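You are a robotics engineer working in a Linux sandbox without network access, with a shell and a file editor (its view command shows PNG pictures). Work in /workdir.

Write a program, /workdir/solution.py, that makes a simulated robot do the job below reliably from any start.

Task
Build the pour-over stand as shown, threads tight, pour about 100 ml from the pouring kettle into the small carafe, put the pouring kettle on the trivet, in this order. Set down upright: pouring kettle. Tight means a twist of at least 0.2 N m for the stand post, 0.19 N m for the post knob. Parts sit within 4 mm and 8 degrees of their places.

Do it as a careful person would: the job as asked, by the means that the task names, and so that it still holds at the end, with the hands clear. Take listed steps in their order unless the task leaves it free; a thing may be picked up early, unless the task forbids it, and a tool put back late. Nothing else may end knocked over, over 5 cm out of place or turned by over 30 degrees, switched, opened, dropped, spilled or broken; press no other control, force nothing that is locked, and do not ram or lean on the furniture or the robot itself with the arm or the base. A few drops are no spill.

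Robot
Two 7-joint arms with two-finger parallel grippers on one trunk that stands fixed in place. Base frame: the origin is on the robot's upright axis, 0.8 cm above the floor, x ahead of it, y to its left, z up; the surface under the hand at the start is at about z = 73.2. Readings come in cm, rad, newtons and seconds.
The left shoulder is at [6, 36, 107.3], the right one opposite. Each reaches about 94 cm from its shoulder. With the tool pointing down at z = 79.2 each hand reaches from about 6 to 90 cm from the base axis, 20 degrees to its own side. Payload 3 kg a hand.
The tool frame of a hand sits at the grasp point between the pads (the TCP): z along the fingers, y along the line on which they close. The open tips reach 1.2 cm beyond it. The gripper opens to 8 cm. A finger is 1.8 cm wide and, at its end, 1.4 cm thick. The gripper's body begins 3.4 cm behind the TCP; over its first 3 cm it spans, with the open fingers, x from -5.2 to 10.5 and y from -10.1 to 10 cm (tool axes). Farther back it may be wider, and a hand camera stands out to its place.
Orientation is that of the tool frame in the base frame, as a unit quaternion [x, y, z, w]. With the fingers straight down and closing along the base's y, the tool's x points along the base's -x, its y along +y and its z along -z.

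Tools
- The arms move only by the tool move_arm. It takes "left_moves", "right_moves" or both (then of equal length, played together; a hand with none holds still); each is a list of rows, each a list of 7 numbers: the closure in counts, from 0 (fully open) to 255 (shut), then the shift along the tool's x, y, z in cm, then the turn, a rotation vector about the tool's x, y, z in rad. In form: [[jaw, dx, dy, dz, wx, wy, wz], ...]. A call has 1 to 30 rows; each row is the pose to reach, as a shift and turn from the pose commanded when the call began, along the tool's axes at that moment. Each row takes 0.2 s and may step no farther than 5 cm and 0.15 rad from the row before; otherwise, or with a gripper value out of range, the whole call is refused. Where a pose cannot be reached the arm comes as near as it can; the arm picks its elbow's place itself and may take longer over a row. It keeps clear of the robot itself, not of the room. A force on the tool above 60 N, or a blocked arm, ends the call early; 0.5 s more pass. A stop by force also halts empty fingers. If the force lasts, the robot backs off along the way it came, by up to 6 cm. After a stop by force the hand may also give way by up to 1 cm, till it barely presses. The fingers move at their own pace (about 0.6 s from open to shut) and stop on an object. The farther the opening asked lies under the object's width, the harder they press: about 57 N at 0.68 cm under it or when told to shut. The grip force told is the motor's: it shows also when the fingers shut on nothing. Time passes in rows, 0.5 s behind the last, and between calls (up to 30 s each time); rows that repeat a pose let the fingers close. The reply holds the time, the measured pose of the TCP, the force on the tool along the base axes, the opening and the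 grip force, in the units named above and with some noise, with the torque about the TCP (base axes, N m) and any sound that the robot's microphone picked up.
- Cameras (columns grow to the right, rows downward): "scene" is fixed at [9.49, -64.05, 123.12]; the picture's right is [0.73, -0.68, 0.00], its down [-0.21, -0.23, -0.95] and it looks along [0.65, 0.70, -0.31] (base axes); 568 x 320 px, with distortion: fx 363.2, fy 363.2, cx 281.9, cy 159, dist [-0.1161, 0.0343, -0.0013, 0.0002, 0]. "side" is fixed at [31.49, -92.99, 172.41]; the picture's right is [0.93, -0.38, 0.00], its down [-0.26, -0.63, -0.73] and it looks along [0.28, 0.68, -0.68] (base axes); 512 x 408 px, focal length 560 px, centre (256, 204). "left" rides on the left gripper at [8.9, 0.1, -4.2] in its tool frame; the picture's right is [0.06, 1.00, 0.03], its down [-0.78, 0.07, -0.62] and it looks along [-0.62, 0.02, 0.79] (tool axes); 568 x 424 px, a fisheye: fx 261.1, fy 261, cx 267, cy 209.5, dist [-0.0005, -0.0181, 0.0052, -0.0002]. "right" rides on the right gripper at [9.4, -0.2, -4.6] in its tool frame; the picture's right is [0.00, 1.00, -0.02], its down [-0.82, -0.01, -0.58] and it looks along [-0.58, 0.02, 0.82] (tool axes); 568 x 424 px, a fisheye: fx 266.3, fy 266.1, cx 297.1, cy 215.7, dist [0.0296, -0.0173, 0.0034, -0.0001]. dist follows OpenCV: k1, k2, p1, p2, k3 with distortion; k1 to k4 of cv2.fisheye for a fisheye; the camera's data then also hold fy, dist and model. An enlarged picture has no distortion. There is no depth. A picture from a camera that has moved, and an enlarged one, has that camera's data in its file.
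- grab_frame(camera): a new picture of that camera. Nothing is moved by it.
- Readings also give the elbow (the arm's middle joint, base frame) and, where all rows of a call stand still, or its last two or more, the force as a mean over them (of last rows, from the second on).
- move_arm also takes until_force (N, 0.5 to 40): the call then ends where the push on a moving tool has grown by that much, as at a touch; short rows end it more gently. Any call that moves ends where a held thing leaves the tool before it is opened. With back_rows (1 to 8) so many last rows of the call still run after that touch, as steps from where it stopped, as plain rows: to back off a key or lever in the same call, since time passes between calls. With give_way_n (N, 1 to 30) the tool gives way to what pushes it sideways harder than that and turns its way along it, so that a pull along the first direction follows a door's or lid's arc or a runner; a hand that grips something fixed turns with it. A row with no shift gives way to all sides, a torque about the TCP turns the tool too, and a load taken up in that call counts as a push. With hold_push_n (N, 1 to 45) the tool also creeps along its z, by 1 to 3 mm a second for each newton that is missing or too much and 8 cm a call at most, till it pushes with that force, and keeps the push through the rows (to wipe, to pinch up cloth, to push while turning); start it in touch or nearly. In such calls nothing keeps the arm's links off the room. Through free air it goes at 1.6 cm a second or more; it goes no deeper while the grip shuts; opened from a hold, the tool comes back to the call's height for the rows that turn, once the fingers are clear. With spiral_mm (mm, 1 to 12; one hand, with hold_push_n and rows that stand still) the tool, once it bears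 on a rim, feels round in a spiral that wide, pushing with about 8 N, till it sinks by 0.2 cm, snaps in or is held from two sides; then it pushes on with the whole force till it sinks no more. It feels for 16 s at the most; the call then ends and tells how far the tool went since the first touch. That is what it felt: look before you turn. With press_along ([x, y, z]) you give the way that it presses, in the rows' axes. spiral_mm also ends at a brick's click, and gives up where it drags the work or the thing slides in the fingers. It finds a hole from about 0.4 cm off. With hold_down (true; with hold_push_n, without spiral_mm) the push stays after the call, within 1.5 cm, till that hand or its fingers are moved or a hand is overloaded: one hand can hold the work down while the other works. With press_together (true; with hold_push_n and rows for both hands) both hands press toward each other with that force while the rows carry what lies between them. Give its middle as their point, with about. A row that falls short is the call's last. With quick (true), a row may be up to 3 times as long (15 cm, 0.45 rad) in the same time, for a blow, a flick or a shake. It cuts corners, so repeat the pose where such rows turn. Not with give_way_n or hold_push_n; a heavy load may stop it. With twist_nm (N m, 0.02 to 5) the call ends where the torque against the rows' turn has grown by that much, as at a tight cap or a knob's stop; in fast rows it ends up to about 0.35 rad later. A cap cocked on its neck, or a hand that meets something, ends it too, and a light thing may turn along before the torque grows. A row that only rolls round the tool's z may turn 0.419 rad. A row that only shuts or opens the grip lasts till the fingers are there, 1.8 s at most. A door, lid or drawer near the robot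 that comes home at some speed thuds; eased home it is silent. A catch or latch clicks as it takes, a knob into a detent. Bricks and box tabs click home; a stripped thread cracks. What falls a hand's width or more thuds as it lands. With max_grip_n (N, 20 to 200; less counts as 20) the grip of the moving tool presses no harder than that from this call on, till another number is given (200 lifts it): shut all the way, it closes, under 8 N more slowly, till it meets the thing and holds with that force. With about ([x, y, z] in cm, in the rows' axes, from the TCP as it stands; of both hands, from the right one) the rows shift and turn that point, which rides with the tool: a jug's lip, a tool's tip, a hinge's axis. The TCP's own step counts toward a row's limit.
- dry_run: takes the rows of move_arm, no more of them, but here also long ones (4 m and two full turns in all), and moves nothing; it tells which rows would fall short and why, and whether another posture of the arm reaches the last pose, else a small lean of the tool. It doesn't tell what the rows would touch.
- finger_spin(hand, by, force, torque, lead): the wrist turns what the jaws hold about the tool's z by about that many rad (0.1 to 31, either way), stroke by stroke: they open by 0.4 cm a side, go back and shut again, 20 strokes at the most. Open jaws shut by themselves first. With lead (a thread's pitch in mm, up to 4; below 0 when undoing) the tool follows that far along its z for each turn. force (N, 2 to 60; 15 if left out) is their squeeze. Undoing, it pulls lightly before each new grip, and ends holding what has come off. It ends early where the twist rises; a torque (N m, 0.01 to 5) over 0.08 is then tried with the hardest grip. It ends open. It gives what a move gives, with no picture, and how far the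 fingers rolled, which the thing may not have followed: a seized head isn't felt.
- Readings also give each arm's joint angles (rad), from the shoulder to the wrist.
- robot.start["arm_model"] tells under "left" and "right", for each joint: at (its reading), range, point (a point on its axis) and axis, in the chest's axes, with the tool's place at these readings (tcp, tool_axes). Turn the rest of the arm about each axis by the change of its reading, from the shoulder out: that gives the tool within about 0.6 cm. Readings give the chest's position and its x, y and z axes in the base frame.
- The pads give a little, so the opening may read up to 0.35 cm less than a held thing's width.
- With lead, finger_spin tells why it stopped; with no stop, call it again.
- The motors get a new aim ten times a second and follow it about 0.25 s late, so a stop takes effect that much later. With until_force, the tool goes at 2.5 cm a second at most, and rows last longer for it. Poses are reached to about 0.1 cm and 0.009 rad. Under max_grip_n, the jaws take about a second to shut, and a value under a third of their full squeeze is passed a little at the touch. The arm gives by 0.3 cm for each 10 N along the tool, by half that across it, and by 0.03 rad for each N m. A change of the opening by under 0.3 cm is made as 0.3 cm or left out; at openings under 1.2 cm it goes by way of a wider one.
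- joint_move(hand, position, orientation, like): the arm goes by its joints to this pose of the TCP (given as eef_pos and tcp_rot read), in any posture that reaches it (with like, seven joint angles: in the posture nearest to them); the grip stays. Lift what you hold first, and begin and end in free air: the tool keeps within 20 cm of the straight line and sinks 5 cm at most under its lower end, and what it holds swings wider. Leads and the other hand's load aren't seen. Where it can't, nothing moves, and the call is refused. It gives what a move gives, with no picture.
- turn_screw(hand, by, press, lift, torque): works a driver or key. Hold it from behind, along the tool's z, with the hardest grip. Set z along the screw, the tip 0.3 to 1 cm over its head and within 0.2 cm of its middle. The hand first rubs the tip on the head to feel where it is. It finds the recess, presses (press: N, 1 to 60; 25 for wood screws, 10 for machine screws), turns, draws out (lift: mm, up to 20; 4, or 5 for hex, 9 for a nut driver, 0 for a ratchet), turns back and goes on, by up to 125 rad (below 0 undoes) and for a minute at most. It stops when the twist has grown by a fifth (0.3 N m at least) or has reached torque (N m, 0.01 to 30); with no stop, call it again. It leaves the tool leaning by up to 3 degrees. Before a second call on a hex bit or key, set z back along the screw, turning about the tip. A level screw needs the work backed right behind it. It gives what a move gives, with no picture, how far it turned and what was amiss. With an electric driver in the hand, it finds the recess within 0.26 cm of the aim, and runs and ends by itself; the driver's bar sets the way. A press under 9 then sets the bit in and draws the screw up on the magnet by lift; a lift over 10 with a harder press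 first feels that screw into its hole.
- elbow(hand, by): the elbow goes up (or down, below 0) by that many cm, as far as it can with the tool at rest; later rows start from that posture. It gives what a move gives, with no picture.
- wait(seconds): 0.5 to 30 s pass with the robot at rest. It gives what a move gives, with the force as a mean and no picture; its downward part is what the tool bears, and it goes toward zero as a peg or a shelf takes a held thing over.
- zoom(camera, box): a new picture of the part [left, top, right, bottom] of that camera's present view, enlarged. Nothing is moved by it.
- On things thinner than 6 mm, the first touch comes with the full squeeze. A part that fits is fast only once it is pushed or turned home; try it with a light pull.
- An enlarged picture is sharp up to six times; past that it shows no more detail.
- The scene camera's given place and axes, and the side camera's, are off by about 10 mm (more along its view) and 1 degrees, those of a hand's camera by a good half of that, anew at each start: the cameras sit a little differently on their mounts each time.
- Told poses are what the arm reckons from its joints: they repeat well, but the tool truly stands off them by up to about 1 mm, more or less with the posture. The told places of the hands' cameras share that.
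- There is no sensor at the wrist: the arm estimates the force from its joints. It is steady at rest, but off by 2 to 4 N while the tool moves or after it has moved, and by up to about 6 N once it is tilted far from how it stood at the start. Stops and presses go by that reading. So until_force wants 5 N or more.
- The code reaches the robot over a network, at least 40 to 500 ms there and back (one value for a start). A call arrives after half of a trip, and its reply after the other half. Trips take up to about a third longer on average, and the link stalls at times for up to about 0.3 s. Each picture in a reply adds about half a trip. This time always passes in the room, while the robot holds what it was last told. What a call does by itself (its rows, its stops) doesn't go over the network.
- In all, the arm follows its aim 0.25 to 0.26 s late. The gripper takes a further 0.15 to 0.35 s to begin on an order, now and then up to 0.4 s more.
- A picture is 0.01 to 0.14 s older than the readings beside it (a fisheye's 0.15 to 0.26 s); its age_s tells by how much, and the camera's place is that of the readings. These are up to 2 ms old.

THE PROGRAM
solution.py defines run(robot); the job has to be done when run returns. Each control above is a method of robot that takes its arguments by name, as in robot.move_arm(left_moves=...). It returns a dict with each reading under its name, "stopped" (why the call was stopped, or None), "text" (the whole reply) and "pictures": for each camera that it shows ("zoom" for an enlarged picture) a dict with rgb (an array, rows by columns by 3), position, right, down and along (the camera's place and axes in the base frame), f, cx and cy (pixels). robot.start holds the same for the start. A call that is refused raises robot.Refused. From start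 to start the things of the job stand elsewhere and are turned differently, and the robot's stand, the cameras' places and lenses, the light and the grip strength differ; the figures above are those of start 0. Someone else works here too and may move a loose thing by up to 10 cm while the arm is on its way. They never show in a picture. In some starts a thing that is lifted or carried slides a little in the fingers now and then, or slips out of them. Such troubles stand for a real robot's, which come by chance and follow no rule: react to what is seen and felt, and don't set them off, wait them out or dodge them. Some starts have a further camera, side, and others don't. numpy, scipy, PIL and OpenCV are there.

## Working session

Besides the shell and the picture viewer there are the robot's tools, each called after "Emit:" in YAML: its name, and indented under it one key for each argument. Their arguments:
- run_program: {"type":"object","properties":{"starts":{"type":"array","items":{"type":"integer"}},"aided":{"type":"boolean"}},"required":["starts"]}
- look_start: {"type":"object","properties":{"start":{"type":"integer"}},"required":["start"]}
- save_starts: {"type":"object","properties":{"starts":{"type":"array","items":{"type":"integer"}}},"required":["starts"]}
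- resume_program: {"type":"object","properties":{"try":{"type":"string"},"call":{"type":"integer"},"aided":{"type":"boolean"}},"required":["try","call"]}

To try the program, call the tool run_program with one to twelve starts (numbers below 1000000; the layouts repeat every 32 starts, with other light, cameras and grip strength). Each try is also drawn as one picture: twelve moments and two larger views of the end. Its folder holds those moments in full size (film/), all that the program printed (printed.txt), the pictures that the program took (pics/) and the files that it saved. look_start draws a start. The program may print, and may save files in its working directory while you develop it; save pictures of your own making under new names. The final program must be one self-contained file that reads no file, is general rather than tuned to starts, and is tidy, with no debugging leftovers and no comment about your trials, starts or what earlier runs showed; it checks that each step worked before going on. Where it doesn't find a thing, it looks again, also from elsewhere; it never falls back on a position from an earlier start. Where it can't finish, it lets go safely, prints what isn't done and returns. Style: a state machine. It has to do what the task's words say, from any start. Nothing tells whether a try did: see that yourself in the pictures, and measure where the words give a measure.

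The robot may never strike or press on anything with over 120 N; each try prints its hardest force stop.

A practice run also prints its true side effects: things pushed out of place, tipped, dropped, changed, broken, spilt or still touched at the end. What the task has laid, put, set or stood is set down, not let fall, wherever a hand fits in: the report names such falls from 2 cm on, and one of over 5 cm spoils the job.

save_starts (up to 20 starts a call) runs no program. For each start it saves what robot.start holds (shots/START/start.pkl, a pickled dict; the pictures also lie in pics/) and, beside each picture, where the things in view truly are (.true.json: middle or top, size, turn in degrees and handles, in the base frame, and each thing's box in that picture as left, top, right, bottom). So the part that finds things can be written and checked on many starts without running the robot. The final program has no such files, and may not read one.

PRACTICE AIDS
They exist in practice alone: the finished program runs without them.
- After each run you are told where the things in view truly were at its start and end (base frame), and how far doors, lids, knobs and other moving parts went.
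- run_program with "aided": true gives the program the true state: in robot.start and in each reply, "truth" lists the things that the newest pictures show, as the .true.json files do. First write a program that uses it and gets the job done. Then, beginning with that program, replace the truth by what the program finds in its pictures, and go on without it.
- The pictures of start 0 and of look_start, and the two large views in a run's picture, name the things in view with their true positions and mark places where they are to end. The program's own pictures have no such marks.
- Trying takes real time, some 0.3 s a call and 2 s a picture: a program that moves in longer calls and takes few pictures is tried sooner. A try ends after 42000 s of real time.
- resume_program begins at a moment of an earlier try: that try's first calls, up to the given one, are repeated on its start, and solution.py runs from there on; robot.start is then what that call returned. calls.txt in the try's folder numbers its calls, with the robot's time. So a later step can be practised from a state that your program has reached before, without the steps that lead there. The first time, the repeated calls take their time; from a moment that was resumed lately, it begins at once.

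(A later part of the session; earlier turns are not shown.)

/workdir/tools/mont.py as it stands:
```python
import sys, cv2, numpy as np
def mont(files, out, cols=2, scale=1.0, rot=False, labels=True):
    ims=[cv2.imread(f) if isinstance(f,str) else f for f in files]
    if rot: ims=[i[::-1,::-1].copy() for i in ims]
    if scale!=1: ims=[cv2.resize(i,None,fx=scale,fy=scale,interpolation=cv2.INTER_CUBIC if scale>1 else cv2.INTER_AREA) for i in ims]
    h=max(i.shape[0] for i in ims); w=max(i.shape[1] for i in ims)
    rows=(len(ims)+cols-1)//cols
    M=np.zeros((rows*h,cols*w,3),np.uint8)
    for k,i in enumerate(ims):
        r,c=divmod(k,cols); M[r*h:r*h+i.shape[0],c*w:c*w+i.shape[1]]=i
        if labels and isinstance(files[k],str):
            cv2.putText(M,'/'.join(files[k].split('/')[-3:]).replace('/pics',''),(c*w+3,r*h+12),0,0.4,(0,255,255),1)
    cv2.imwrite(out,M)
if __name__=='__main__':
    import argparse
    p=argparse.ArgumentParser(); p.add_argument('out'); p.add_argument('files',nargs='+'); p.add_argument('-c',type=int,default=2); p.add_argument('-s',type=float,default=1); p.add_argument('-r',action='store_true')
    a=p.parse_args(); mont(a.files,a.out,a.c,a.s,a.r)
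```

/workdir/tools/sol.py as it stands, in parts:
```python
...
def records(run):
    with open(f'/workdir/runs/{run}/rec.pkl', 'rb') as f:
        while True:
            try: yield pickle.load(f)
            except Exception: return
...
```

```bash
cd /workdir && cat src/f_scene.py src/c_things.py
```

```text
from e_kinematics import *


# ---------------------------------------------------------------- where things are

LYING_POST = shift(-9, 0, 1.9) @ turn(y=np.radians(93))
COUNTER = [((8, 4.9, -80), (70, 200, 16.9)), ((5.5, 8.5, -80), (8, 200, 13)), ((36, 4.9, 0), (70, 200, 38))]
LOOSE = ["kettle", "trivet", "dripper", "brass arm", "post", "cork pad", "carafe", "knob"]


def wedge_distance(points, right_end, left_end):
    """Distance from a leaflet that leans back from its front edge at x = 0."""
    x, y, z = np.moveaxis(points, -1, 0)
    return np.max([0.47 * z - 0.88 * x, z - 26.5, right_end - y, y - left_end], 0)


class Scene:
    """The poses of the room and of the things that rest in it."""

    def __init__(self):
        self.shapes, self.poses, self.built = build_shapes(), {}, ["base"]
        self.clutter = np.zeros((0, 3))

    @property
    def table(self):
        return self.poses["room"][2, 3]

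    def solids(self, *but):
        return [(self.shapes[name], at) for name, at in self.poses.items()
                if name not in but and isinstance(self.shapes[name], Shape)]

    def move(self, name, at):
        """Sets a thing's pose; all that is built goes along with a part of the stand."""
        for other in self.built if name in self.built else ():
            if other != name:
                self.poses[other] = at @ inverse(self.poses[name]) @ self.poses[other]
        self.poses[name] = at

    def seat(self, name):
        return self.poses[PARTS[name].parent] @ PARTS[name].seat

    def add_to_stand(self, name):
        if name != "kettle":
            self.poses[name], self.built = self.seat(name), list(dict.fromkeys([*self.built, name]))

    def clearance(self, middles, radii, but=(), depth=40):
        """For each set of balls (sets, balls, 3), the least distance from the furniture and the things, up to 5 cm.
        Beside the leaflet, the table counts as free to this depth."""
        room = apply(inverse(self.poses["room"]), middles)
        beside_leaflet = apply(inverse(self.poses["room"]) @ self.poses["leaflet"], [0, -21, 0])[1]
        least = np.min([*(box_distance(room, *box) for box in COUNTER), 68 - room[..., 0],
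                        wedge_distance(room - [depth, 0, 0], -200, beside_leaflet),
                        wedge_distance(apply(inverse(self.poses["leaflet"]), middles), -21, 21)], 0)
        least = np.minimum((least - radii).min(1) - 0.5, 5)
        low, high = middles.min(1), middles.max(1)
        for shape, at in self.solids(*but):
            near = box_distance(apply(at, shape.middle), low, high) < shape.radius + np.max(radii) + least
            gaps = shape.distance(apply(inverse(at), middles[near])) - radii
            least[near] = np.minimum(least[near], gaps.min(1))
        return least

    def free_places(self, name):
        """Poses on the bare table in which a thing can be put down for a while: (places, turns, 4, 4)."""
        spots = apply(self.poses["room"], np.mgrid[4:32:1.5, -70:-6:1.5, 0:1].reshape(3, -1).T)
        room = np.minimum(apply(inverse(self.poses["room"]), spots)[:, 0] + 3, 11)
        room = np.minimum(room, -2 - apply(inverse(self.poses["room"]), spots)[:, 1])
        for points in [apply(at, other.hull) for other, at in self.solids(name)] + [self.clutter]:
            room = np.minimum(room, norm(spots[:, None, :2] - points[:, :2]).min(1, initial=11))
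        merit, chosen = np.where(room > 3.5, room - 0.1 * norm(spots[:, :2] - [56, 0]), -np.inf), []
        while len(chosen) < 6 and np.isfinite(merit.max()):
            chosen.append(spots[merit.argmax()])
            merit[norm(spots - chosen[-1]) < 10] = -np.inf
        spots, is_round = pose(np.reshape(chosen, (-1, 1, 3))), PARTS[name].round
        rests = all_round(1 if is_round else 12) @ shift(-self.shapes[name].middle[0])
        if name == "post" and abs(self.poses.get(name, LYING_POST)[2, 2]) < 0.5:
            rests = np.concatenate([rests, all_round(8) @ LYING_POST])
        poses = (spots @ rests).reshape(-1, 4, 4)
        return poses[[self.stands_free(name, at) for at in poses], None] @ all_round(12 if is_round else 1)

    def stands_free(self, name, at):
        """Whether the thing would be clear of all others, with its foot on the bare table."""
        hull = apply(at, self.shapes[name].hull)
        foot = hull[hull[:, 2] < self.table + 0.8]
        return (norm(foot[:, None, :2] - self.clutter[:, :2]).min(initial=9) > 1 and self.clearance(hull[None], 0, [name])[0] > 1.5
                and np.all(apply(inverse(self.poses["room"]), foot)[:, :2] * [1, -1] > 1))

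    def foreseen(self, name):
        """The scene as it will be when it is this thing's turn."""
        later = self.without()
        for other in list(PARTS)[:list(PARTS).index(name)]:
            later.poses[other] = later.seat(other)
        later.built = ["base", *list(PARTS)[:list(PARTS).index(name)]]
        return later

    def without(self, *names):
        scene = copy(self)
        scene.poses = {name: at for name, at in self.poses.items() if name not in names}
        return scene

    def note_clutter(self, pictures):
        """Marks where the table is covered by something that is no thing of the job."""
        spots = apply(self.poses["room"], np.mgrid[1.5:38, -80:-1.5, 0:1].reshape(3, -1).T)
        votes = np.zeros(len(spots))
        for picture in pictures:
            seen = in_sight(picture, spots, self.solids()) & (self.clearance(spots[:, None], 0) > 1.5)
            if seen.any():
                votes[seen] += 0.4 - picture.tones(spots[seen])[:, WARM]
        self.clutter = spots[votes > 0.5]

    def overlaps(self, name, at, but):
        points = apply(at, self.shapes[name].hull)
        return np.mean(self.clearance(points[:, None], 0, [*but, *self.built * (name in self.built)], 68) < 0.25) > 0.05

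    def is_seated(self, name):
        """Whether a thing is in its place, or on its thread over it."""
        off, middle = inverse(self.seat(name)) @ self.poses[name], self.shapes[name].middle * UP
        aside, leeway = apply(off, middle) - middle, {"kettle": 0.8, "dripper": 0.7, "carafe": 0.55}.get(name, 0.4)
        return bool(norm(aside[:2]) < leeway and abs(aside[2]) < PARTS[name].thread + 0.5 and off[2, 2] > np.cos(0.12)
                    and (name != "brass arm" or abs(yaw_of(off)) < 0.06))

    def likeness(self, name, at, pictures, covers):
        """How well the pictures bear the pose out, with 1 for just well enough; None if it is out of sight."""
        shares = support(self.shapes[name], at, pictures, covers)
        if shares is None:
            return None
        return shares[0] / 0.45 if name == "carafe" else shares[0] * ramp(shares[1], -0.5, 0.3) / 0.66

    def refit(self, name, at, pictures, covers, reaches=(0.8, 0.4, 0.2, 0.12)):
        """A resting thing's pose, made to fit the pictures."""
        lying = abs(at[2, 2]) < 0.9
        turns = lying or name in ("base", "kettle") or (name == "brass arm" and name not in self.built)
        axes = frame(apply(at, self.shapes[name].middle), UP, at[:3, 2 if lying else 0])
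        on_thread = name in ("post", "knob") and name not in self.built and at[2, 3] > self.table + 1
        freedom = (2, 2, 0.3 * (lying or on_thread), 0, 0.05 * lying, 0.2 * turns)
        return fit(self.shapes[name], at, pictures, freedom, covers, axes, reaches)

    def search(self, names, pictures, middle, span, least=1.15):
        """Looks for the things within the span of a point and at their seats. Gives those that it doesn't find."""
        for picture in pictures:
            picture.gauge(apply(self.poses["room"], np.mgrid[2:38, -70:-2, 0:1].reshape(3, -1).T))
        sweep, missing = Sweep(pictures, middle - span, middle + span, self.table), list(names)
        for name in names:
            covers = self.solids(*(other for other in missing if other != "base" or name == "base"))
            turns = np.arange(60) * np.pi / 30
            rests = [(np.eye(4), turns if name in ("base", "kettle", "brass arm") else np.zeros(1))]
            rests += [(LYING_POST, turns)] * (name == "post")
            found = [self.refit(name, at, pictures, covers) for rest in rests for at in sweep.find(self.shapes[name], *rest, 6)]
            found = [at for at in found if not self.overlaps(name, at, missing)]
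            if name in PARTS and PARTS[name].parent in self.built:
                found += [fit(self.shapes[name], at, pictures, (0.5, 0.5, 0.5, 0.05, 0.05, 0.2 * (name == "brass arm")), covers)
                          for at in shift(z=[0, PARTS[name].thread + PARTS[name].entry]) @ self.seat(name)]
            merit = [self.likeness(name, at, pictures, covers) or 0 for at in found]
            dev("search", name=name, merit=sorted(merit)[:-4:-1])  # DEV
            if max(merit, default=0) >= least:
                self.move(name, found[np.argmax(merit)])
                missing.remove(name)
                hull = apply(self.poses[name], self.shapes[name].hull)
                self.clutter = self.clutter[norm(self.clutter[:, None, :2] - hull[:, :2]).min(1) > 1.5]
        return missing

    def find_room(self, pictures, middle):
        """Finds the base near a point at about the table's height, then the table's corner and the leaflet behind the base."""
        for picture in pictures:
            picture.gauge(middle + np.mgrid[-12:16, -25:15, 0:1].reshape(3, -1).T)

        def best_fit(name, poses, least):
            poses = [fit(self.shapes[name], at, pictures, (3, 3, name == "base", 0, 0, 0.15), reaches=(1.8, 0.9, 0.5, 0.3))
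                     for at in poses]
            merit = [self.likeness(name, at, pictures, ()) or 0 for at in poses]
            dev("room", name=name, merit=merit)  # DEV
            if max(merit) < least:
                raise Trouble(f"the {name} was not found")
            return poses[np.argmax(merit)]

        def swept(name, near, span, yaws):
            return Sweep(pictures, near - span, near + span, near[2], 0.8, 1.1).find(self.shapes[name], np.eye(4), yaws, 4)

        base = best_fit("base", swept("base", middle, 48, np.arange(48) * np.pi / 24), 0.9)
        room = best_fit("room", swept("room", place(base), 70, np.arange(-0.5, 0.5, 0.035)), 0.9)
        behind, aside, yaw = np.mgrid[14:30, -20:21, -0.45:0.46:0.05].reshape(3, -1)
        tries = pose(place(base), room[:3, :3]) @ shift(behind, aside) @ turn(z=yaw)
        points, tangents, _ = (v[::3] for v in self.shapes["leaflet"].edges)
        points, tangents = apply(tries, points), apply(pose(rotation=tries[:, :3, :3]), tangents)
        score = sum((picture.edginess(points, tangents, 1.1) * picture.shows(points)).sum(1) for picture in pictures)
        self.poses = {"base": base, "room": room, "leaflet": best_fit("leaflet", tries[np.argsort(-score)[:4]], 0.7)}

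    def refit_room(self, pictures):
        for name in ("room", "leaflet"):
            self.poses[name][2, 3] = self.poses["base"][2, 3]
            self.poses[name] = fit(self.shapes[name], self.poses[name], pictures, (1, 1, 0, 0, 0, 0.03), reaches=(1, 0.5))
from b_shapes import *


# ---------------------------------------------------------------- the things of the job, each with its foot at z = 0

PLAIN, BLACK, WHITE, WOOD, WARM, GREEN, GLASS = range(7)

BASE_TOP, RECESS_FLOOR, STUD_TOP, STUD_X, RECESS_X = 1.8, 1.4, 3.0, -6.25, 3.05
SPAN = RECESS_X - STUD_X
THREAD_LEAD, DRIPPER_TOP = 0.15, 7.1
PAD_FLOOR, POST_SHOULDER, POST_TOP, ARM_TOP, HUB_TOP, FLANGE, TRIVET_TOP = 1.0, 14.8, 17.9, 1.0, 2.0, 2.0, 0.8
CARAFE_INSIDE = [(1.7, 9.0), (2.4, 7.0), (3.0, 4.6), (2.95, 1.4), (2.15, 0.35), (0, 0.35)]
KETTLE_INSIDE = [(3.1, 10.0), (4.0, 0.9), (3.9, 0.3), (0, 0.3)]
HANDLE = frame([-8.8, 0, 2.25], [1.15, 0, 6.15], [1, 0, 0])
SPOUT = [(4.0, 1.6, 0.55), (4.9, 1.65, 0.55), (5.6, 2.1, 0.55), (6.2, 3.1, 0.53), (6.75, 4.8, 0.5), (7.15, 6.5, 0.48),
         (7.6, 7.9, 0.46), (8.3, 8.95, 0.44), (9.1, 9.42, 0.43), (9.8, 9.45, 0.42), (10.7, 9.15, 0.4)]
FINGER_EDGES = np.array([[(0.873, 0.943, -0.35), (0.873, 0.943, 0.85)], [(0.883, 1.432, -0.35), (0.883, 1.432, 0.8)],
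                         [(0.712, 0.3, 1.215), (0.712, 1.2, 1.215)], [(-0.813, 0.2, -0.455), (-0.813, 0.75, -0.455)],
                         [(0.975, 1.644, -0.7), (0.975, 2.487, -2.0)], [(1.038, 2.526, -2.3), (1.038, 2.526, -3.1)],
                         [(-0.942, 0.889, -0.6), (-0.942, 1.369, -1.5)], [(1.405, -1.0, -3.321), (1.405, 0.8, -3.321)]])


def finger_wire(gap):
    """The edges of the fingers and the palm that the hand's camera sees, in the tool's frame."""
    one = FINGER_EDGES + [0, gap / 2, 0]
    return Wire(np.concatenate([one, one * [1, -1, 1]]), 0.15)


def build_shapes():
    corners = [(x, y, 1.8) for x in (-7.45, 7.45) for y in (-4.2, 4.2)]
    base = plate(corners, [(None, 0), (0, 0), (0, BASE_TOP - 0.06)])
    recess = plate([(RECESS_X, 0, 3.08)], [(0, BASE_TOP), (0, RECESS_FLOOR), (None, RECESS_FLOOR)])
    ring = plate([(SPAN, 0, 2.3)], [(0, 0), (0, ARM_TOP)])
    blade = plate([(0, 0, 1.3), (SPAN, 0, 2.95)], [(0, 0), (0, ARM_TOP - 0.04)])
    return {
        "room": Wire([[(0, -70, 0), (0, 0, 0)], [(0, 0, 0), (45, 0, 0)], [(8, 4.9, 16.9), (45, 4.9, 16.9)],
                      [(8, 4.9, 16.9), (8, 30, 16.9)]], 1.0),
        "leaflet": Wire([[(0, -21, 0.2), (0, 21, 0.2)], [(0, 21, 0.2), (14, 21, 26.4)], [(0, -21, 0.2), (14, -21, 26.4)],
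                         [(14, -21, 26.4), (14, 21, 26.4)]], 1.0),
        "base": Shape((np.concatenate([base, recess]), BLACK),
                      (lathe([(0.47, BASE_TOP), (0.45, STUD_TOP), (0, STUD_TOP)], shift(STUD_X), 16), PLAIN)),
        "trivet": Shape((lathe([(0, 0), (5, 0), (5, 0.7), (0, TRIVET_TOP)], sides=64), BLACK)),
        "cork pad": Shape((lathe([(0, 0), (3, 0), (3, 1), (2.95, 1.4), (2.8, 1.4), (2.6, PAD_FLOOR), (0, PAD_FLOOR)]), WARM),
                          fine=0.1),
        "carafe": Shape((lathe([(0, 0), (2.5, 0), (3.28, 1.3), (3.33, 2.5), (3.34, 4.6), (3.0, 5.8), (2.47, 7.4), (2.02, 9),
                                (2.03, 10.3), (2.22, 11), (2.45, 11.85), (2.61, 11.89), (2.68, 12.08), (2.61, 12.22),
                                (2.47, 12.28), (2.33, 12.22), (2.3, 12.04), (1.73, 10.3)] + CARAFE_INSIDE), GLASS)),
        "post": Shape((lathe([(0, 0), (1.9, 0), (1.9, 0.3), (1.2, 1.3)], sides=32), WARM),
                      (lathe([(1.1, 1.3), (1.1, POST_SHOULDER), (0.5, POST_SHOULDER)], sides=32), WOOD),
                      (lathe([(0.5, POST_SHOULDER), (0.48, POST_TOP), (0, POST_TOP)], sides=24), PLAIN), fine=0.15),
        "brass arm": Shape((np.concatenate([ring[:1], blade, ring[::-1]]), WARM),
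                           (lathe([(1.3, ARM_TOP), (1.3, HUB_TOP), (0.62, HUB_TOP), (0.56, 0)], sides=32), WARM), fine=0.15),
        "knob": Shape((lathe([(0, 0), (1.39, 0), (1.39, 1.35), (1.18, 1.72), (0.6, 1.86), (0, 1.9)], sides=32), BLACK), fine=0.1),
        "dripper": Shape((lathe([(0, 0), (2.2, 0), (2.2, FLANGE), (2.9, FLANGE), (2.9, 2.5), (2.35, 2.5), (2.45, 2.85),
                                 (4.68, 6.92), (4.5, 7.05)], sides=64), GREEN),
                         (lathe([(4.5, 7.05), (2.1, 2.9), (0.7, 0.6)], sides=64), WHITE)),
        "kettle": Shape((lathe([(0, 0), (4.1, 0), (4.22, 0.9), (3.3, 9.8)], sides=64), WHITE),
                        (lathe([(3.3, 9.8), (3.35, 10.1)] + KETTLE_INSIDE, sides=64), PLAIN),
                        (lathe([(0, 0), (1.02, 0), (1.02, 6.25), (0, 6.25)], HANDLE, 24), WOOD),
                        (tube([(-7.6, 8.4, 0.38), (-7.2, 8.85, 0.38), (-6.7, 9.05, 0.38), (-3.6, 8.7, 0.38)]), BLACK),
                        (tube(SPOUT), WHITE)),
    }


def pinches(point, tilts, depth=0.0, rise=0.0):
    """Tool poses that close along y on a point, leaning from straight down by these degrees, either way round."""
    tilts = np.radians(tilts)
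    poses = shift(z=rise * abs(np.sin(tilts))) @ pose(point) @ turn(y=np.pi - tilts) @ shift(z=-depth)
    return np.concatenate([poses, poses @ turn(z=np.pi)])


@dataclass
class Part:
    """Where a thing goes and how it is held: pinches for each width, of which the very first is the best."""
    parent: str
    seat: np.ndarray
    entry: float
    play: float
    holds: dict
    thread: float = 0.0
    grip: float = 200.0
    round: bool = True

    def __post_init__(self):
        self.grasps = np.concatenate([grasps for group in self.holds.values() for grasps in group])
        self.widths = np.repeat(list(self.holds), [sum(map(len, group)) for group in self.holds.values()])
        self.openings = np.minimum(self.widths + self.play, 8)
        self.for_seat = np.arange(len(self.grasps)) < (1 if self.thread else np.sum(self.widths == self.widths[0]))


PARTS = {
    "cork pad": Part("base", shift(RECESS_X, 0, RECESS_FLOOR), entry=0.4, play=1.7, grip=40, holds={
        5.85: [pinches(UP, [0, 15, 30, 45], 0.85, 0.5)]}),
    "carafe": Part("cork pad", shift(z=PAD_FLOOR), entry=0.5, play=3.1, grip=40, holds={
        4.3: [pinches(9.6 * UP, [0, 15], 0.2), pinches(9.6 * UP, [30, 50, 70], 0.7)]}),
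    "post": Part("base", shift(STUD_X, 0, BASE_TOP), entry=0.6, play=1.5, thread=0.6, holds={
        2.1: [pinches(14.9 * UP, [0])[:1]]
        + [pinches(z * UP, [45, 60, 75, 90, 110, 130], 0.2 + z / 30) for z in (3, 6.5, 10, 13.5)]}),
    "brass arm": Part("post", shift(z=POST_SHOULDER), entry=3.1, play=1.65, round=False, holds={
        2.55: [turn(z=a) @ pinches(1.55 * UP, [0, -15, 15, -30, 30], 0.8, 0.5) for a in (0, -0.5, 0.5)]}),
    "knob": Part("post", shift(z=POST_SHOULDER + HUB_TOP), entry=0.3, play=1.75, thread=0.8, holds={
        2.65: [pinches(0.75 * UP, [0, 15, 30, 45], 0.75, 0.7)]}),
    "dripper": Part("brass arm", shift(SPAN, 0, -1.3), entry=2.3, play=2.0, grip=40, holds={
        0.5: [shift(0, 3.95, 5.85) @ turn(x=-0.49) @ pinches(0 * UP, [0, -20, 20, -40, 40], 0, 0.3)]}),
    "kettle": Part("trivet", shift(z=TRIVET_TOP), entry=1.0, play=2.4, round=False, holds={
        2.0: [pinches([-8.0, 0, 6.5], [50, 70]), pinches([-7.9, 0, 7.1], [30, 10, -10], 0.3)]
        + [HANDLE @ turn(z=a) @ pinches(4.9 * UP, [15, 40], 0.3) for a in (-1.0, -0.5, 0.5, 1.0)],
        6.85: [turn(z=a) @ pinches(9.0 * UP, [0, -20, 20]) for a in (0, -0.8, 0.8)]}),
}
```

```bash
cd /workdir && cat src/e_kinematics.py
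```

```text
from d_vision import *


# ---------------------------------------------------------------- the robot

STRETCHED, STROKE = 0.6, 4.0


def filled(low, high, radius, margin=0.0):
    """Balls (x, y, z, radius) that fill a box."""
    ticks = [np.linspace(a + radius, b - radius, int((b - a - 2 * radius) / (1.3 * radius) + 1.9)) for a, b in zip(low, high)]
    return np.stack(np.meshgrid(*ticks, radius + margin), -1).reshape(-1, 4)


FINGER = np.concatenate([filled((-0.9, 0, -0.9), (0.9, 1.43, 1.2), 0.5), filled((-1.05, 1.0, -3.4), (1.05, 2.55, -1.0), 0.75)])
PALM = np.concatenate([filled((-3.1, -10.2, -10.8), (3.1, 10.2, -3.4), 1.9, 0.5),
                       filled((-5.2, -1.6, -8.1), (-2.0, 1.6, -4.4), 1.6, 0.6),
                       filled((3.0, -1.6, -8.6), (11.8, 1.6, -3.5), 1.6, 0.6)])
HAND_BULK = np.array([(0, 0, -26, 5.5), (0, 0, -20, 5.5), (0, 0, -14, 5.5), (0, 0, -7, 5), (0, -6, -7, 4.7), (0, 6, -7, 4.7),
                      (9, 0, -6, 2.9), (0, 0, -1, 2.5)])
FOREARM = np.array([(38, 0, 9), (30, 0, 6.5), (23, 0, 6.5), (16, 5, 6), (8, 8, 5.3), (0, 8, 5.5), (8, 0, 5), (0, 0, 6)])


def hand_balls(gap):
    """Balls that fill the fingers and then the palm, in the tool's frame."""
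    finger = FINGER + [0, gap / 2, 0, 0]
    return np.concatenate([finger, finger * [1, -1, 1, 1], PALM])


class Chain:
    """One arm's joints, from the robot's arm model. Works on many postures at once."""

    def __init__(self, start, side):
        model = start["arm_model"][side]
        chest = pose(start["chest position"], np.transpose(start["chest axes"]))
        self.home = np.array(model["at"])
        self.low, self.high = np.transpose(model["range"])
        self.points = apply(chest, model["point"])
        self.axes = unit(model["axis"]) @ chest[:3, :3].T
        self.tool = chest @ frame(model["tcp"], model["tool_axes"][2], model["tool_axes"][0])
        self.forearm = FOREARM[:, :2] * [1, -1] * np.sign((self.points[3] - self.points[4]) @ self.axes[4])
        self.cross = np.array([np.cross(np.eye(3), axis) for axis in self.axes])

    def forward(self, q):
        """The tool's pose, and a point on each joint's axis with that axis."""
        rotation, offset = np.tile(np.eye(3), (len(q), 1, 1)), np.zeros((len(q), 3))
        points, axes = np.empty((2, len(q), 7, 3))
        for j, cross in enumerate(self.cross):
            angle = (q[:, j] - self.home[j])[:, None, None]
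            points[:, j], axes[:, j] = rotation @ self.points[j] + offset, rotation @ self.axes[j]
            rotation = rotation @ (np.eye(3) + np.sin(angle) * cross + (1 - np.cos(angle)) * (cross @ cross))
            offset = points[:, j] - rotation @ self.points[j]
        return pose(offset, rotation) @ self.tool, points, axes

    def bulk(self, q):
        """Middles and radii of coarse balls round the forearm and then the hand."""
        tools, points, axes = self.forward(q)
        forearm = points[:, 4:5] + self.forearm @ axes[:, 4:6]
        return np.concatenate([forearm, apply(tools, HAND_BULK[:, :3])], 1), np.r_[FOREARM[:, 2], HAND_BULK[:, 3]]

    def step(self, q, goals, damping=1e-4, drift=None):
        """The least joint motion toward the goals (as the robot's own solver takes it), and the error before it."""
        tools, points, axes = self.forward(q)
        error = np.concatenate([(place(goals) - place(tools)) / 100, rotvec(goals @ inverse(tools))], -1)[..., None]
        across = np.concatenate([np.cross(axes, place(tools)[:, None] - points) / 100, axes], -1)
        jacobian = np.swapaxes(across, 1, 2)
        drift = np.zeros(q.shape + (1,)) if drift is None else drift[..., None]
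        change = (across @ np.linalg.solve(jacobian @ across + damping * np.eye(6), error - jacobian @ drift) + drift)[..., 0]
        return change * np.minimum(1, 0.5 / (norm(change)[:, None] + 1e-9)), norm(error[:, :3, 0]) * 100 + norm(error[:, 3:, 0]) * 10

    def slack(self, q):
        """How far each posture is from a joint's end or from a stretched arm."""
        return np.minimum(np.minimum(q - self.low, self.high - q).min(-1), q[..., 3] - STRETCHED)

    def track(self, q, goals, rounds=4):
        """The postures after short straight moves to the goals, and their slack (below 0 if they don't arrive)."""
        for _ in range(rounds):
            change, miss = self.step(q, goals)
            q = q + change
        return q, np.where(miss < 0.3, self.slack(q), -1)

    def solve(self, goals, rounds=24):
        """Several postures for each goal that keep off the joints' ends, and their slack."""
        seeds = np.array([(0, 0.2, 0, 1.8, 0, 1.2, 0.7), (0, 0.2, 0, 1.8, 0, 1.2, -2.2), (0.3, 0.4, 0, 1.9, -1.7, 1.0, 0.7),
                          (0.3, 0.4, 0, 1.9, -1.7, 1.0, -2.2), (-0.3, 0.4, 0, 1.9, 1.7, 1.0, 0.7), (-0.3, 0.4, 0, 1.9, 1.7, 1.0, -2.2)])
        q, goals = np.tile(seeds, (len(goals), 1)), np.repeat(goals, len(seeds), 0)
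        away = place(goals) - self.points[0]
        q[:, 0] += self.axes[0, 2] * np.arctan2(away[:, 1], away[:, 0])
        low = np.where(np.arange(7) == 3, STRETCHED, self.low)
        for _ in range(rounds):
            drift = np.maximum(self.low + 0.7 - q, 0) - np.maximum(q - self.high + 0.7, 0)
            drift[:, 2] -= 0.2 * q[:, 2]
            q = np.clip(q + self.step(q, goals, 2e-3, 0.5 * drift)[0], low, self.high)
        q, slack = self.track(q, goals, 3)
        return q.reshape(-1, len(seeds), 7), slack.reshape(-1, len(seeds))


class Trouble(Exception):
    """A step did not work out; lost names the things that have to be looked for anew."""

    def __init__(self, message, *lost):
        super().__init__(message)
        self.lost = lost


class Hand:
    """One arm of the robot with its gripper and camera, and what it holds."""

    def __init__(self, robot, side):
        self.robot, self.side, self.chain = robot, side, Chain(robot.start, side)
        self.outward = np.sign(self.chain.points[0, 1])
        self.held = self.hold = self.way_out = None
        self.note(robot.start)
        self.camera = Camera(robot.start["pictures"][side], self.tool)
        self.jaw = 0

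    def note(self, reply):
        """Takes in the readings of a reply, and gives the reason why its call was stopped."""
        self.reply = reply
        self.tool = pose(self.reading("eef_pos"), Rotation.from_quat(self.reading("tcp_rot")).as_matrix())
        self.q, self.gap = np.array(self.reading("joint angles")), self.reading("finger_gap")
        return reply.get("stopped")

    def reading(self, name):
        return self.reply[f"{self.side}_{name}"]

    def play(self, steps, **options):
        rows = [[self.jaw, *row] for row in np.c_[place(steps), rotvec(steps)].tolist()]
        return self.note(self.robot.move_arm(**{f"{self.side}_moves": rows}, **options))

    def stay(self, rows, **options):
        return self.play(shift(np.zeros(rows)), **options)

    def grip(self, opening, force=200):
        self.jaw = round(255 * (1 - opening / 8))
        self.stay(1, max_grip_n=force)

    def follow(self, waypoints, pace, **options):
        """Goes smoothly through the poses, at that share of the top speed. Gives the reason for a stop."""
        way = np.array([self.tool, *waypoints])
        far, angle = apart(way[:-1], way[1:])
        marks = np.r_[0, np.cumsum(np.maximum(far / 5, angle / 0.15) / pace + 1e-6)]
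        calls = int(marks[-1] / 17) + 1
        rows = int(marks[-1] / calls * np.pi / 2) + 1
        eased = (1 - np.cos(np.pi * np.minimum(np.arange(1, rows + 3) / rows, 1))) / 2
        start = way[0]
        for call in range(calls):
            index = np.interp((call + eased) / calls * marks[-1], marks, np.arange(len(way)))
            i = np.minimum(index.astype(int), len(way) - 2)
            poses = blend(way[i], way[i + 1], (index - i)[:, None])
            if stopped := self.play(inverse(start) @ poses, **options):
                return stopped
            start = poses[-1]
        return None

    def glide(self, waypoints, pace, **options):
        """Follows the poses through free air, and makes sure of arriving."""
        stopped = self.follow(waypoints, pace, **options)
        far, angle = apart(self.tool, waypoints[-1])
        if stopped or far > 1.2 or angle > 0.06:
            raise Trouble(f"the {self.side} hand did not arrive: {stopped or 'out of reach'}")

    def swing(self, start, goal):
        """Goes by the joints from one posture to another; a long or refused move is halved, a short refused one goes by rows."""
        tool, length = self.chain.forward(goal[None])[0][0], abs(goal - start)[:6].max()
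        if length < 1.2:
            orientation = Rotation.from_matrix(tool[:3, :3]).as_quat()
            with suppress(self.robot.Refused):
                if stopped := self.note(self.robot.joint_move(hand=self.side, position=place(tool).tolist(),
                                                              orientation=orientation.tolist(), like=goal.tolist())):
                    raise Trouble(f"the {self.side} hand did not arrive: {stopped}")
                return
        if length < 0.2:
            self.glide(self.chain.forward(np.linspace(start, goal, 5)[1:])[0], 0.3, until_force=12)
        else:
            self.swing(start, (start + goal) / 2)
            self.swing((start + goal) / 2, goal)

    def roll(self, angle, step, lift=0.0, **options):
        """Draws back by the lift and turns about the tool's z, by at most that step in each row."""
        return self.play(shift(z=-lift) @ turn(z=np.r_[0, np.linspace(0, angle, int(abs(angle) / step) + 2)]), **options)

    def wound(self):
        """How far the wrist has come in a stroke that lies in the middle of its range."""
        chain = self.chain
        return np.sign(chain.axes[6] @ chain.tool[:3, 2]) * (self.q[6] - (chain.low[6] + chain.high[6]) / 2) + STROKE / 2

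    def press_down(self, force, rows, **options):
        return self.stay(rows, hold_push_n=force, press_along=(-self.tool[2, :3]).tolist(), **options)

    def look(self, points=None):
        """A picture enlarged round the points, or the camera's whole view."""
        box = None if points is None else self.camera.box(self.tool, points)
        if box is None:
            return Picture(self.robot.grab_frame(camera=self.side)["pictures"][self.side], self.camera, self.gap)
        return Picture(self.robot.zoom(camera=self.side, box=box)["pictures"]["zoom"], self.camera, self.gap)
```

```bash
cd /workdir; ls runs/047_start12; grep -n -v "^ *measure\|twist\|stroke" runs/047_start12/log.txt | cut -c1-220 | tail -90
```

```text
calls.txt
film
film.png
log.txt
pics
printed.txt
rec.pkl
solution.py
144:CARRY ['brass arm'] left  call 242 t 484.1 cpu 37 cost 2.5
145:    hold p73 brass arm by=[-0.06  0.01 -0.05] rot=[0.04 0.19 0.01] like=1.24 k=0 err=[ 0.05 -0.06 -0.05]
146:AIM ['brass arm'] left  call 246 t 491.6 cpu 38 cost 0.8
147:    hold p74 brass arm by=[-0.01  0.01 -0.  ] rot=[-0.02  0.23  0.05] like=1.24 k=0 err=[ 0.03 -0.05 -0.05]
150:    hold p77 brass arm by=[-0.01 -0.01 -0.  ] rot=[ 0.06  0.07 -0.05] like=1.26 k=0 err=[-0.02 -0.09 -0.07]
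151:    aim p77 miss=[0.05 0.02]
152:SEAT ['brass arm'] left  call 251 t 496.1 cpu 39 cost 0.8
153:    seat p77 high=-0.04
154:RELEASE ['brass arm'] left  call 253 t 507.6 cpu 39 cost 0.8
155:CHECK ['brass arm'] left  call 255 t 512.5 cpu 39 cost 0.8
157:    check p78 brass arm off=[ 0.01 -0.03  0.  ] rot=[-0.15  2.45 -0.37] like=1.4 err=[ 0.03  0.05 -0.04]
158:PLAN ['knob'] left  call 256 t 512.5 cpu 39 cost 0.8
159:PICK ['knob'] left via call 256 t 512.5 cpu 41 cost 6.4
161:CARRY ['knob'] left via call 265 t 533.7 cpu 42 cost 6.4
162:    hold p81 dripper by=[-0.03 -0.01 -0.12] rot=[-0.09 -1.06  0.03] like=1.17 k=0 err=[ 0.16 -0.15 -0.17]
163:AIM ['knob'] left via call 269 t 542.4 cpu 43 cost 0.8
164:    hold p82 dripper by=[-0.03 -0.   -0.09] rot=[0.05 1.12 0.34] like=1.4 k=0 err=[ 0.06 -0.19 -0.1 ]
165:    hold p84 dripper by=[-0.02 -0.01 -0.01] rot=[ 0.08  0.16 -0.22] like=1.41 k=0 err=[-0.02 -0.18 -0.11]
166:    aim p84 miss=[-0.02  0.02]
167:SEAT ['knob'] left via call 273 t 545.2 cpu 43 cost 0.8
168:    seat p84 high=0.15
169:RELEASE ['knob'] left via call 275 t 555.1 cpu 43 cost 0.8
170:PLAN ['knob'] left via call 277 t 560.0 cpu 43 cost 0.8
171:PICK ['knob'] left via call 277 t 560.0 cpu 45 cost 7.8
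173:CARRY ['knob'] left via call 286 t 579.2 cpu 46 cost 7.8
174:    hold p87 knob by=[-0.05 -0.02 -0.09] rot=[-0.   -0.07 -0.04] like=1.48 k=0 err=[-0.04 -0.04 -0.08]
175:    ! joint_move  stopped (left hand): the held thing left the tool; the commanded pose is now the measured one {}
176:Trouble in CARRY: the left hand did not arrive: stopped (left hand): the held thing left the tool; the commanded pose is now the measured one
177:RECOVER ['knob'] left via call 289 t 584.9 cpu 47 cost 1.0
178:SEARCH ['knob'] left via call 290 t 586.6 cpu 47 cost 1.0
179:    search p89 knob merit=[1.22 0.72 0.  ]
180:PLAN ['knob'] left via call 298 t 598.0 cpu 48 cost 0.8
181:PICK ['knob'] left  call 298 t 598.0 cpu 49 cost 2.2
183:CARRY ['knob'] left  call 306 t 614.9 cpu 49 cost 2.2
184:    hold p92 knob by=[-0.01 -0.   -0.17] rot=[ 0.01 -0.13 -0.01] like=1.12 k=0 err=[-0.21 -0.21  0.03]
185:AIM ['knob'] left  call 310 t 620.4 cpu 49 cost 1.0
186:    hold p93 knob by=[-0.03  0.   -0.03] rot=[ 0.05 -0.23 -0.06] like=1.16 k=0 err=[-0.39 -0.03 -0.01]
189:    hold p96 knob by=[-0.51 -0.01  0.1 ] rot=[-0.08  0.09 -0.01] like=1.12 k=9 err=[-0.84  0.02 -0.09]
190:    aim p96 miss=[-0.47  0.05]
191:    hold p97 knob by=[-0.03  0.01  0.31] rot=[ 0.04 -0.27 -0.  ] like=1.14 k=1 err=[-0.87  0.11 -0.4 ]
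192:    aim p97 miss=[-0.11  0.03]
193:    hold p98 knob by=[-0.02  0.03 -0.  ] rot=[ 0.04 -0.17 -0.07] like=1.23 k=0 err=[-0.98  0.04 -0.36]
194:    aim p98 miss=[-0.01 -0.06]
195:SEAT ['knob'] left  call 319 t 629.6 cpu 50 cost 1.0
196:    seat p98 high=0.06
197:    spiral p98 high=-0.01
198:SCREW ['knob'] left  call 321 t 651.1 cpu 50 cost 1.0
199:    axis p98 far=0.61 angle=0.01
200:    ! move_arm   {'heard': 'thud'}
202:Trouble in SCREW: the fingers missed the knob
203:RECOVER ['knob'] left  call 331 t 673.7 cpu 50 cost 3.6
204:SEARCH ['knob'] left  call 334 t 682.3 cpu 50 cost 3.6
205:    search p101 base merit=[1.45 1.34 0.89]
206:    search p101 knob merit=[0.39 0.19]
207:    search p102 knob merit=[1.18 0.44 0.31]
208:PLAN ['knob'] left  call 353 t 717.6 cpu 52 cost 0.8
209:PICK ['knob'] left via call 353 t 717.6 cpu 54 cost 15.2
210:    ! joint_move  stopped (left hand): the force on the tool passed its limit at 80 N (the readings are from after the stop); the commanded pose is  {'stops so far': '1, the hardest at 80 N'}
211:Trouble in PICK: the left hand did not arrive: stopped (left hand): the force on the tool passed its limit at 80 N (the readings are from after the stop); the commanded pose is now the measured one
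212:RECOVER ['knob'] left via call 356 t 727.6 cpu 54 cost 15.2
213:    ! move_arm   {'stops so far': '1, the hardest at 80 N'}
214:SEARCH ['knob'] left via call 357 t 728.6 cpu 54 cost 15.2
215:PLAN ['knob'] left via call 357 t 728.6 cpu 54 cost 15.2
216:PICK ['knob'] left via call 357 t 728.6 cpu 56 cost 18.2
217:    ! move_arm   {'stops so far': '1, the hardest at 80 N'}
218:    ! joint_move   {'stops so far': '1, the hardest at 80 N'}
219:    ! joint_move   {'stops so far': '1, the hardest at 80 N'}
220:    ! joint_move  stopped (left hand): the force on the tool passed its limit at 169 N (the readings are from after the stop); the commanded pose is {'stops so far': '2, the hardest at 169 N'}
221:Trouble in PICK: the left hand did not arrive: stopped (left hand): the force on the tool passed its limit at 169 N (the readings are from after the stop); the commanded pose is now the measured one
222:RECOVER ['knob'] left via call 361 t 736.5 cpu 56 cost 18.2
223:    ! move_arm   {'stops so far': '2, the hardest at 169 N'}
224:SEARCH ['knob'] left via call 362 t 737.5 cpu 56 cost 18.2
225:PLAN ['knob'] left via call 362 t 737.5 cpu 56 cost 18.2
226:PICK ['knob'] left via call 362 t 737.5 cpu 58 cost 21.2
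227:    ! move_arm   {'stops so far': '2, the hardest at 169 N'}
228:    ! joint_move  stopped (left hand): the arm was blocked (hand on something outside); the commanded pose is now the measured one {'stops so far': '3, the hardest at 169 N'}
229:Trouble in PICK: the left hand did not arrive: stopped (left hand): the arm was blocked (hand on something outside); the commanded pose is now the measured one
230:RECOVER ['knob'] left via call 364 t 741.6 cpu 58 cost 21.2
231:    ! move_arm   {'stops so far': '3, the hardest at 169 N'}
232:SEARCH ['knob'] left via call 365 t 742.6 cpu 58 cost 21.2
233:PLAN ['knob'] left via call 365 t 742.6 cpu 58 cost 21.2
234:PICK ['knob'] left via call 365 t 742.6 cpu 59 cost 24.2
235:    ! move_arm   {'stops so far': '3, the hardest at 169 N'}
236:    ! joint_move   {'stops so far': '3, the hardest at 169 N'}
237:    ! joint_move   {'stops so far': '3, the hardest at 169 N'}
238:    ! move_arm   {'stops so far': '3, the hardest at 169 N'}
239:    around p103 knob like=0.97
241:    ! move_arm  stopped in row 4 (left hand): the arm was blocked (hand on something outside); the commanded pose is now the measured one {'stops so far': '4, the hardest at 169 N'}
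242:Trouble in PICK: the hand met something on its way to the knob
243:poured 0 cpu 60
```

```bash
cd /workdir && cat src/z_dev.py; cat tools/calls.py; cat tools/slides.py
```

```text
# dev only: recorder, log and resume
import pickle, time, sys, os, traceback
np.set_printoptions(suppress=True, precision=2, linewidth=200)
TN = {'cork pad':'cork pad','carafe':'small carafe','brass arm':'brass arm','dripper':'cone dripper','post':'stand post','knob':'post knob','kettle':'pouring kettle','trivet':'trivet','base':'stand base'}
class D: log = None; rec = None; job = None; truth = {}; calls = 0; pic = -1; t = 0
def truth_error(name, at):
    t = D.truth.get(TN.get(name))
    return None if t is None else apply(at, D.job.scene.shapes[name].middle) - t['centre']
def dev(tag, **k):
    if D.log is None: return
    pickle.dump(('dev', tag, dict(k), D.pic), D.rec)
    if 'at' in k: k['err'] = truth_error(k['name'], k.pop('at'))
    print('   ', tag, 'p%d' % D.pic, *[f'{n}={np.round(v, 2) if isinstance(v, (float, np.ndarray, list)) else v}'.replace('name=', '') for n, v in k.items() if v is not None], file=D.log, flush=True)
class Recorder:
    def __init__(s, robot): s.robot, s.start, s.Refused = robot, robot.start, robot.Refused
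    def __getattr__(s, name):
        def call(**k):
            try: r = getattr(s.robot, name)(**k)
            except s.Refused as e: print('    REFUSED', name, e, file=D.log, flush=True); raise
            D.calls += 1; t0 = D.t; D.t = r.get('time_s', D.t); q = {a: b for a, b in r.items() if a != 'pictures'}
            for c, p in (r.get('pictures') or {}).items():
                D.pic += 1; D.truth = {t['name']: t for t in r.get('truth') or [] if 'centre' in t}
                h = D.job.hands[k['camera'] == 'right']; j = D.job
                pickle.dump(('pic', dict(p, rgb=cv2.imencode('.png', p['rgb'])[1]), dict(side=h.side, gap=h.gap, told=h.camera.told, mount=h.camera.mount, state=j.state.name, step=j.todo[:1], poses=dict(j.scene.poses), built=list(j.scene.built), held=j.hand.held, hold=j.hand.hold, tool=j.hand.tool, truth=D.truth), D.pic), D.rec)
            pickle.dump(('call', name, k, q), D.rec); D.rec.flush()
            odd = {a: b for a, b in q.items() if 'out of reach' in a or 'stops so far' in a or 'sound' in a or 'heard' in a or a == 'fingers rolled'}
            if name == 'joint_move':
                e = abs(np.array(r[k['hand'] + '_joint angles']) - k['like']).max()
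                if e > 0.25: odd['posture off'] = round(e, 2)
            if odd or (r.get('stopped') and 'as much as was asked' not in r['stopped'] and 'torque grew' not in r['stopped']): print('    !', name, k.get('by', ''), (r.get('stopped') or '')[:130], odd, file=D.log, flush=True)
            return r
        return call
def snapshot(job):
    return dict(job={k: v for k, v in vars(job).items() if k not in ('robot', 'scene', 'hands', 'planner', 'finger_pictures', 'hand', 'shunned', 'empty', 'state', 'advance')}, state=job.state.name, hand=job.hands.index(job.hand),
                scene={k: v for k, v in vars(job.scene).items() if k != 'shapes'}, hands=[({k: v for k, v in vars(h).items() if k not in ('robot', 'chain', 'camera', 'reply')}, h.camera.mount, None) for h in job.hands])
def restore(job, s):
    vars(job).update(s['job']); vars(job.scene).update(s['scene']); job.state = State[s['state']]; job.hand = job.hands[s['hand']]
    for h, (v, m, c) in zip(job.hands, s['hands']): vars(h).update(v); h.camera.mount = m
def records(run):
    with open(f'/workdir/runs/{run}/rec.pkl', 'rb') as f:
        while True:
            try: yield pickle.load(f)
            except Exception: return
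def run(robot):
    D.log, D.rec = open('log.txt', 'w'), open('rec.pkl', 'wb'); rb = Recorder(robot); snap = None; D.t = robot.start['time_s']
    if D.t > 0:
        for r in [r for run in OPT['resume'].split(',') for r in records(run) if r[0] in ('start', 'snap')]:
            if r[0] == 'start': rb.start = r[1]
            if r[0] == 'snap' and r[1] <= D.t + 0.05 and (snap is None or r[1] > snap[1]): snap = r
    pickle.dump(('start', rb.start), D.rec)
    job = D.job = Job(rb)
    if snap: restore(job, snap[2]); D.calls = snap[3]; [h.note(robot.start) for h in job.hands]
    advance = job.advance
    def traced():
        pickle.dump(('snap', D.t, snapshot(job), D.calls), D.rec)
        D.bad = getattr(D, 'bad', 0) + (job.state is State.RECOVER)
        if D.bad > int(OPT.get('bad', 5)) or D.t > 1900 or OPT.get('until', '').replace('-', ' ') in (job.state.name, *job.todo[:1]): job.todo = []; return State.END
        print(job.state.name, job.todo[:1], job.hand.side, 'via' * (job.stops is not None), 'call', D.calls, 't', D.t, 'cpu %.0f' % time.process_time(), 'cost %.1f' % getattr(job.planner, 'last_cost', 0), file=D.log, flush=True)
        n = job.troubles; s = advance()
        return s
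    job.advance = traced
    class Tee:
        def write(s, t): out.write(t); D.log.write(t)
        def flush(s): out.flush(); D.log.flush()
    out, sys.stdout = sys.stdout, Tee()
    if 'exp' in OPT: exec(open('/workdir/tmp/' + OPT['exp']).read(), globals()); job.run = lambda: exp(job)
    try: job.run(); print('poured %.0f' % job.poured, 'cpu %.0f' % time.process_time())
    except Exception: print(traceback.format_exc()[-900:])
    finally: sys.stdout = out; D.log.close(); D.rec.close()
"""calls.py RUN first last [full]"""
import sys; sys.path.insert(0,'/workdir/tools')
from sol import *
import glob
run=os.path.basename(glob.glob('/workdir/runs/'+sys.argv[1]+('' if 'start' in sys.argv[1] else '*'))[0]); a,b=int(sys.argv[2]),int(sys.argv[3]); n=0
for r in records(run):
    if r[0]=='snap': n=r[3]
    if r[0]=='call':
        n+=1
        if a<=n<=b:
            name,k,q=r[1:]
            s='left' if 'left' in str(k.get('hand',''))+str(list(k))+str(k.get('camera')) else 'right'
            if 'L' in sys.argv: s='left'
            if 'R' in sys.argv: s='right'
            if 'full' in sys.argv: print(n,name,{x:y for x,y in k.items() if 'moves' not in x},q['text']); continue
            print(n,name,s[0],*[f'{x}={y}' for x,y in k.items() if x in('by','torque','until_force','twist_nm','max_grip_n','spiral_mm')],'t',q.get('time_s'),*[q.get(f'{s}_{x}') for x in ('eef_pos','force','torque','finger_gap')],(q.get('stopped') or '')[:40])
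"""slides.py RUN: true changes of the held thing in the tool's frame, and true moves of resting things"""
from rl import *
for d in sorted(glob.glob(f'/workdir/runs/{sys.argv[1]}_*'),key=lambda d:int(d.split('start')[1])):
    last=None; rest={}; out=[]
    for r in records(os.path.basename(d)):
        if r[0]!='pic': continue
        m=r[2]; T=m['truth']
        if m['held'] and TN[m['held']] in T:
            c=apply(inverse(m['tool']),np.array(T[TN[m['held']]]['centre']))
            if last and last[0]==m['held'] and norm(c-last[1])>.22: out.append(f"p{r[3]} {m['state']} slide {m['held']} {c-last[1]} (up={m['tool'][2,:3].round(1)})")
            last=m['held'],c; rest.pop(TN[m['held']],None)
        elif not m['held']: last=None
        for n,t in T.items():
            if n!=TN.get(m['held']):
                c=np.array(t['centre'])
                if n in rest and norm(c-rest[n])>1.0: out.append(f"p{r[3]} {m['state']} {m['step']} moved {n} {c-rest[n]}")
                rest[n]=c
    if out: print(d.split('start')[1],*out[:8],sep='\n  ')
```

```bash
cd /workdir/tools && python rl.py 047:12 87,88,89,91,92,96,101,102,103 3 0.62 plain; python - <<'E'
from rl import *
for r in records('047_start12'):
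    if r[0]=='pic' and r[3]>=85:
        t=r[2]['truth'].get('post knob'); print(r[3], r[2]['state'], t and {k:v for k,v in t.items() if k in('centre','size','turn','yaw','tilt')}, r[2]['poses'].get('knob',np.zeros((4,4)))[:3,3])
E
python slides.py 047
```

```text
85 PICK {'centre': [82.6, 11.6, 75.1], 'size': [2.8, 2.8, 1.9], 'yaw': 105.0, 'tilt': 0} [82.61 11.61 74.  ]
86 PICK {'centre': [82.6, 11.6, 75.1], 'size': [2.8, 2.8, 1.9], 'yaw': 105.0, 'tilt': 0} [82.61 11.61 74.  ]
87 CARRY {'centre': [82.7, 11.6, 79.1], 'size': [2.8, 2.8, 1.9], 'yaw': 111.0, 'tilt': 0} [0. 0. 0.]
88 SEARCH {'centre': [73.6, 12.4, 75.1], 'size': [2.8, 2.8, 1.9], 'yaw': -26.0, 'tilt': 180} [69.37 16.31 74.  ]
89 SEARCH {'centre': [73.6, 12.4, 75.1], 'size': [2.8, 2.8, 1.9], 'yaw': -26.0, 'tilt': 180} [69.37 16.31 74.  ]
90 PICK {'centre': [73.6, 12.4, 75.1], 'size': [2.8, 2.8, 1.9], 'yaw': -26.0, 'tilt': 180} [73.66 12.12 74.  ]
91 PICK {'centre': [73.6, 12.4, 75.1], 'size': [2.8, 2.8, 1.9], 'yaw': -26.0, 'tilt': 180} [73.66 12.12 74.  ]
92 CARRY {'centre': [73.5, 12.4, 79.0], 'size': [2.8, 2.8, 1.9], 'yaw': -24.0, 'tilt': 180} [0. 0. 0.]
93 AIM {'centre': [72.4, 0.5, 98.7], 'size': [2.8, 2.8, 1.9], 'yaw': -72.0, 'tilt': 180} [0. 0. 0.]
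94 AIM {'centre': [72.4, 0.5, 98.7], 'size': [2.8, 2.8, 1.9], 'yaw': -72.0, 'tilt': 180} [0. 0. 0.]
95 AIM {'centre': [72.4, 0.5, 98.7], 'size': [2.8, 2.8, 1.9], 'yaw': -72.0, 'tilt': 180} [0. 0. 0.]
96 AIM {'centre': [72.4, 0.3, 95.9], 'size': [2.8, 2.8, 1.9], 'yaw': -72.0, 'tilt': 179} [0. 0. 0.]
97 AIM {'centre': [72.8, 0.2, 95.9], 'size': [2.8, 2.8, 1.9], 'yaw': -72.0, 'tilt': 180} [0. 0. 0.]
98 AIM {'centre': [73.0, 0.2, 95.9], 'size': [2.8, 2.8, 1.9], 'yaw': -72.0, 'tilt': 179} [0. 0. 0.]
99 SCREW {'centre': [90.7, 14.0, 75.5], 'size': [2.8, 2.8, 1.9], 'yaw': 63.0, 'tilt': 90} [72.01  0.28 93.4 ]
100 SEARCH {'centre': [90.7, 14.0, 75.5], 'size': [2.8, 2.8, 1.9], 'yaw': 63.0, 'tilt': 90} [72.01  0.28 93.4 ]
101 SEARCH {'centre': [90.7, 14.0, 75.5], 'size': [2.8, 2.8, 1.9], 'yaw': 63.0, 'tilt': 90} [72.01  0.28 93.4 ]
102 SEARCH {'centre': [90.7, 14.0, 75.5], 'size': [2.8, 2.8, 1.9], 'yaw': 63.0, 'tilt': 90} [72.01  0.28 93.4 ]
103 PICK {'centre': [90.7, 14.0, 75.5], 'size': [2.8, 2.8, 1.9], 'yaw': 63.0, 'tilt': 90} [91.41 13.96 74.  ]
104 PICK {'centre': [90.7, 14.0, 75.5], 'size': [2.8, 2.8, 1.9], 'yaw': 63.0, 'tilt': 90} [91.41 13.96 74.  ]
6
  p86 SCREW ['knob'] moved stand post [0.8 0.8 0. ]
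7
  p85 SEARCH ['brass arm'] moved brass arm [ 4.9 -8.3  0. ]
  p87 SEARCH ['brass arm'] moved trivet [ 0.8 -2.4  0. ]
8
  p91 PICK ['dripper'] moved cone dripper [3.2 7.5 0. ]
10
  p69 SEAT slide brass arm [ 0.09 -0.05  0.34] (up=[-0.  0. -1.])
  p73 SEARCH ['knob'] moved post knob [-2.5 -7.2  0. ]
11
  p69 PICK ['brass arm'] moved brass arm [ 3.3 -5.8  0. ]
  p110 AIM slide dripper [ 0.7  -0.04 -0.05] (up=[ 0.  -0.5 -0.9])
12
  p19 AIM slide cork pad [ 0.37 -0.05  0.13] (up=[ 0.3 -0.  -1. ])
13
  p19 AIM slide cork pad [-0.13  0.18 -0.02] (up=[ 0. -0. -1.])
  p69 PICK ['knob'] moved post knob [ 5.2 -4.1  0. ]
14
  p110 SCREW ['knob'] moved small carafe [1.1 0.2 0. ]
  p110 SCREW ['knob'] moved brass arm [1.  0.2 0.1]
  p141 POUR slide kettle [-5.67  0.16 -0.88] (up=[ 0.9 -0.  -0.4])
  p172 POUR slide kettle [-0.56  0.02 -0.35] (up=[ 1.  -0.  -0.3])
  p174 POUR slide kettle [-1.83 -0.1  -1.48] (up=[ 1. -0. -0.])
  p176 POUR slide kettle [-1.23 -0.03 -0.83] (up=[ 1.  -0.   0.2])
  p178 POUR slide kettle [-1.37  0.29 -1.2 ] (up=[ 0.9 -0.   0.5])
  p178 POUR ['water'] moved cork pad [0.1 0.4 1.3]
15
  p66 AIM slide brass arm [-0.08 -0.82  1.86] (up=[ 0.3  0.  -1. ])
```

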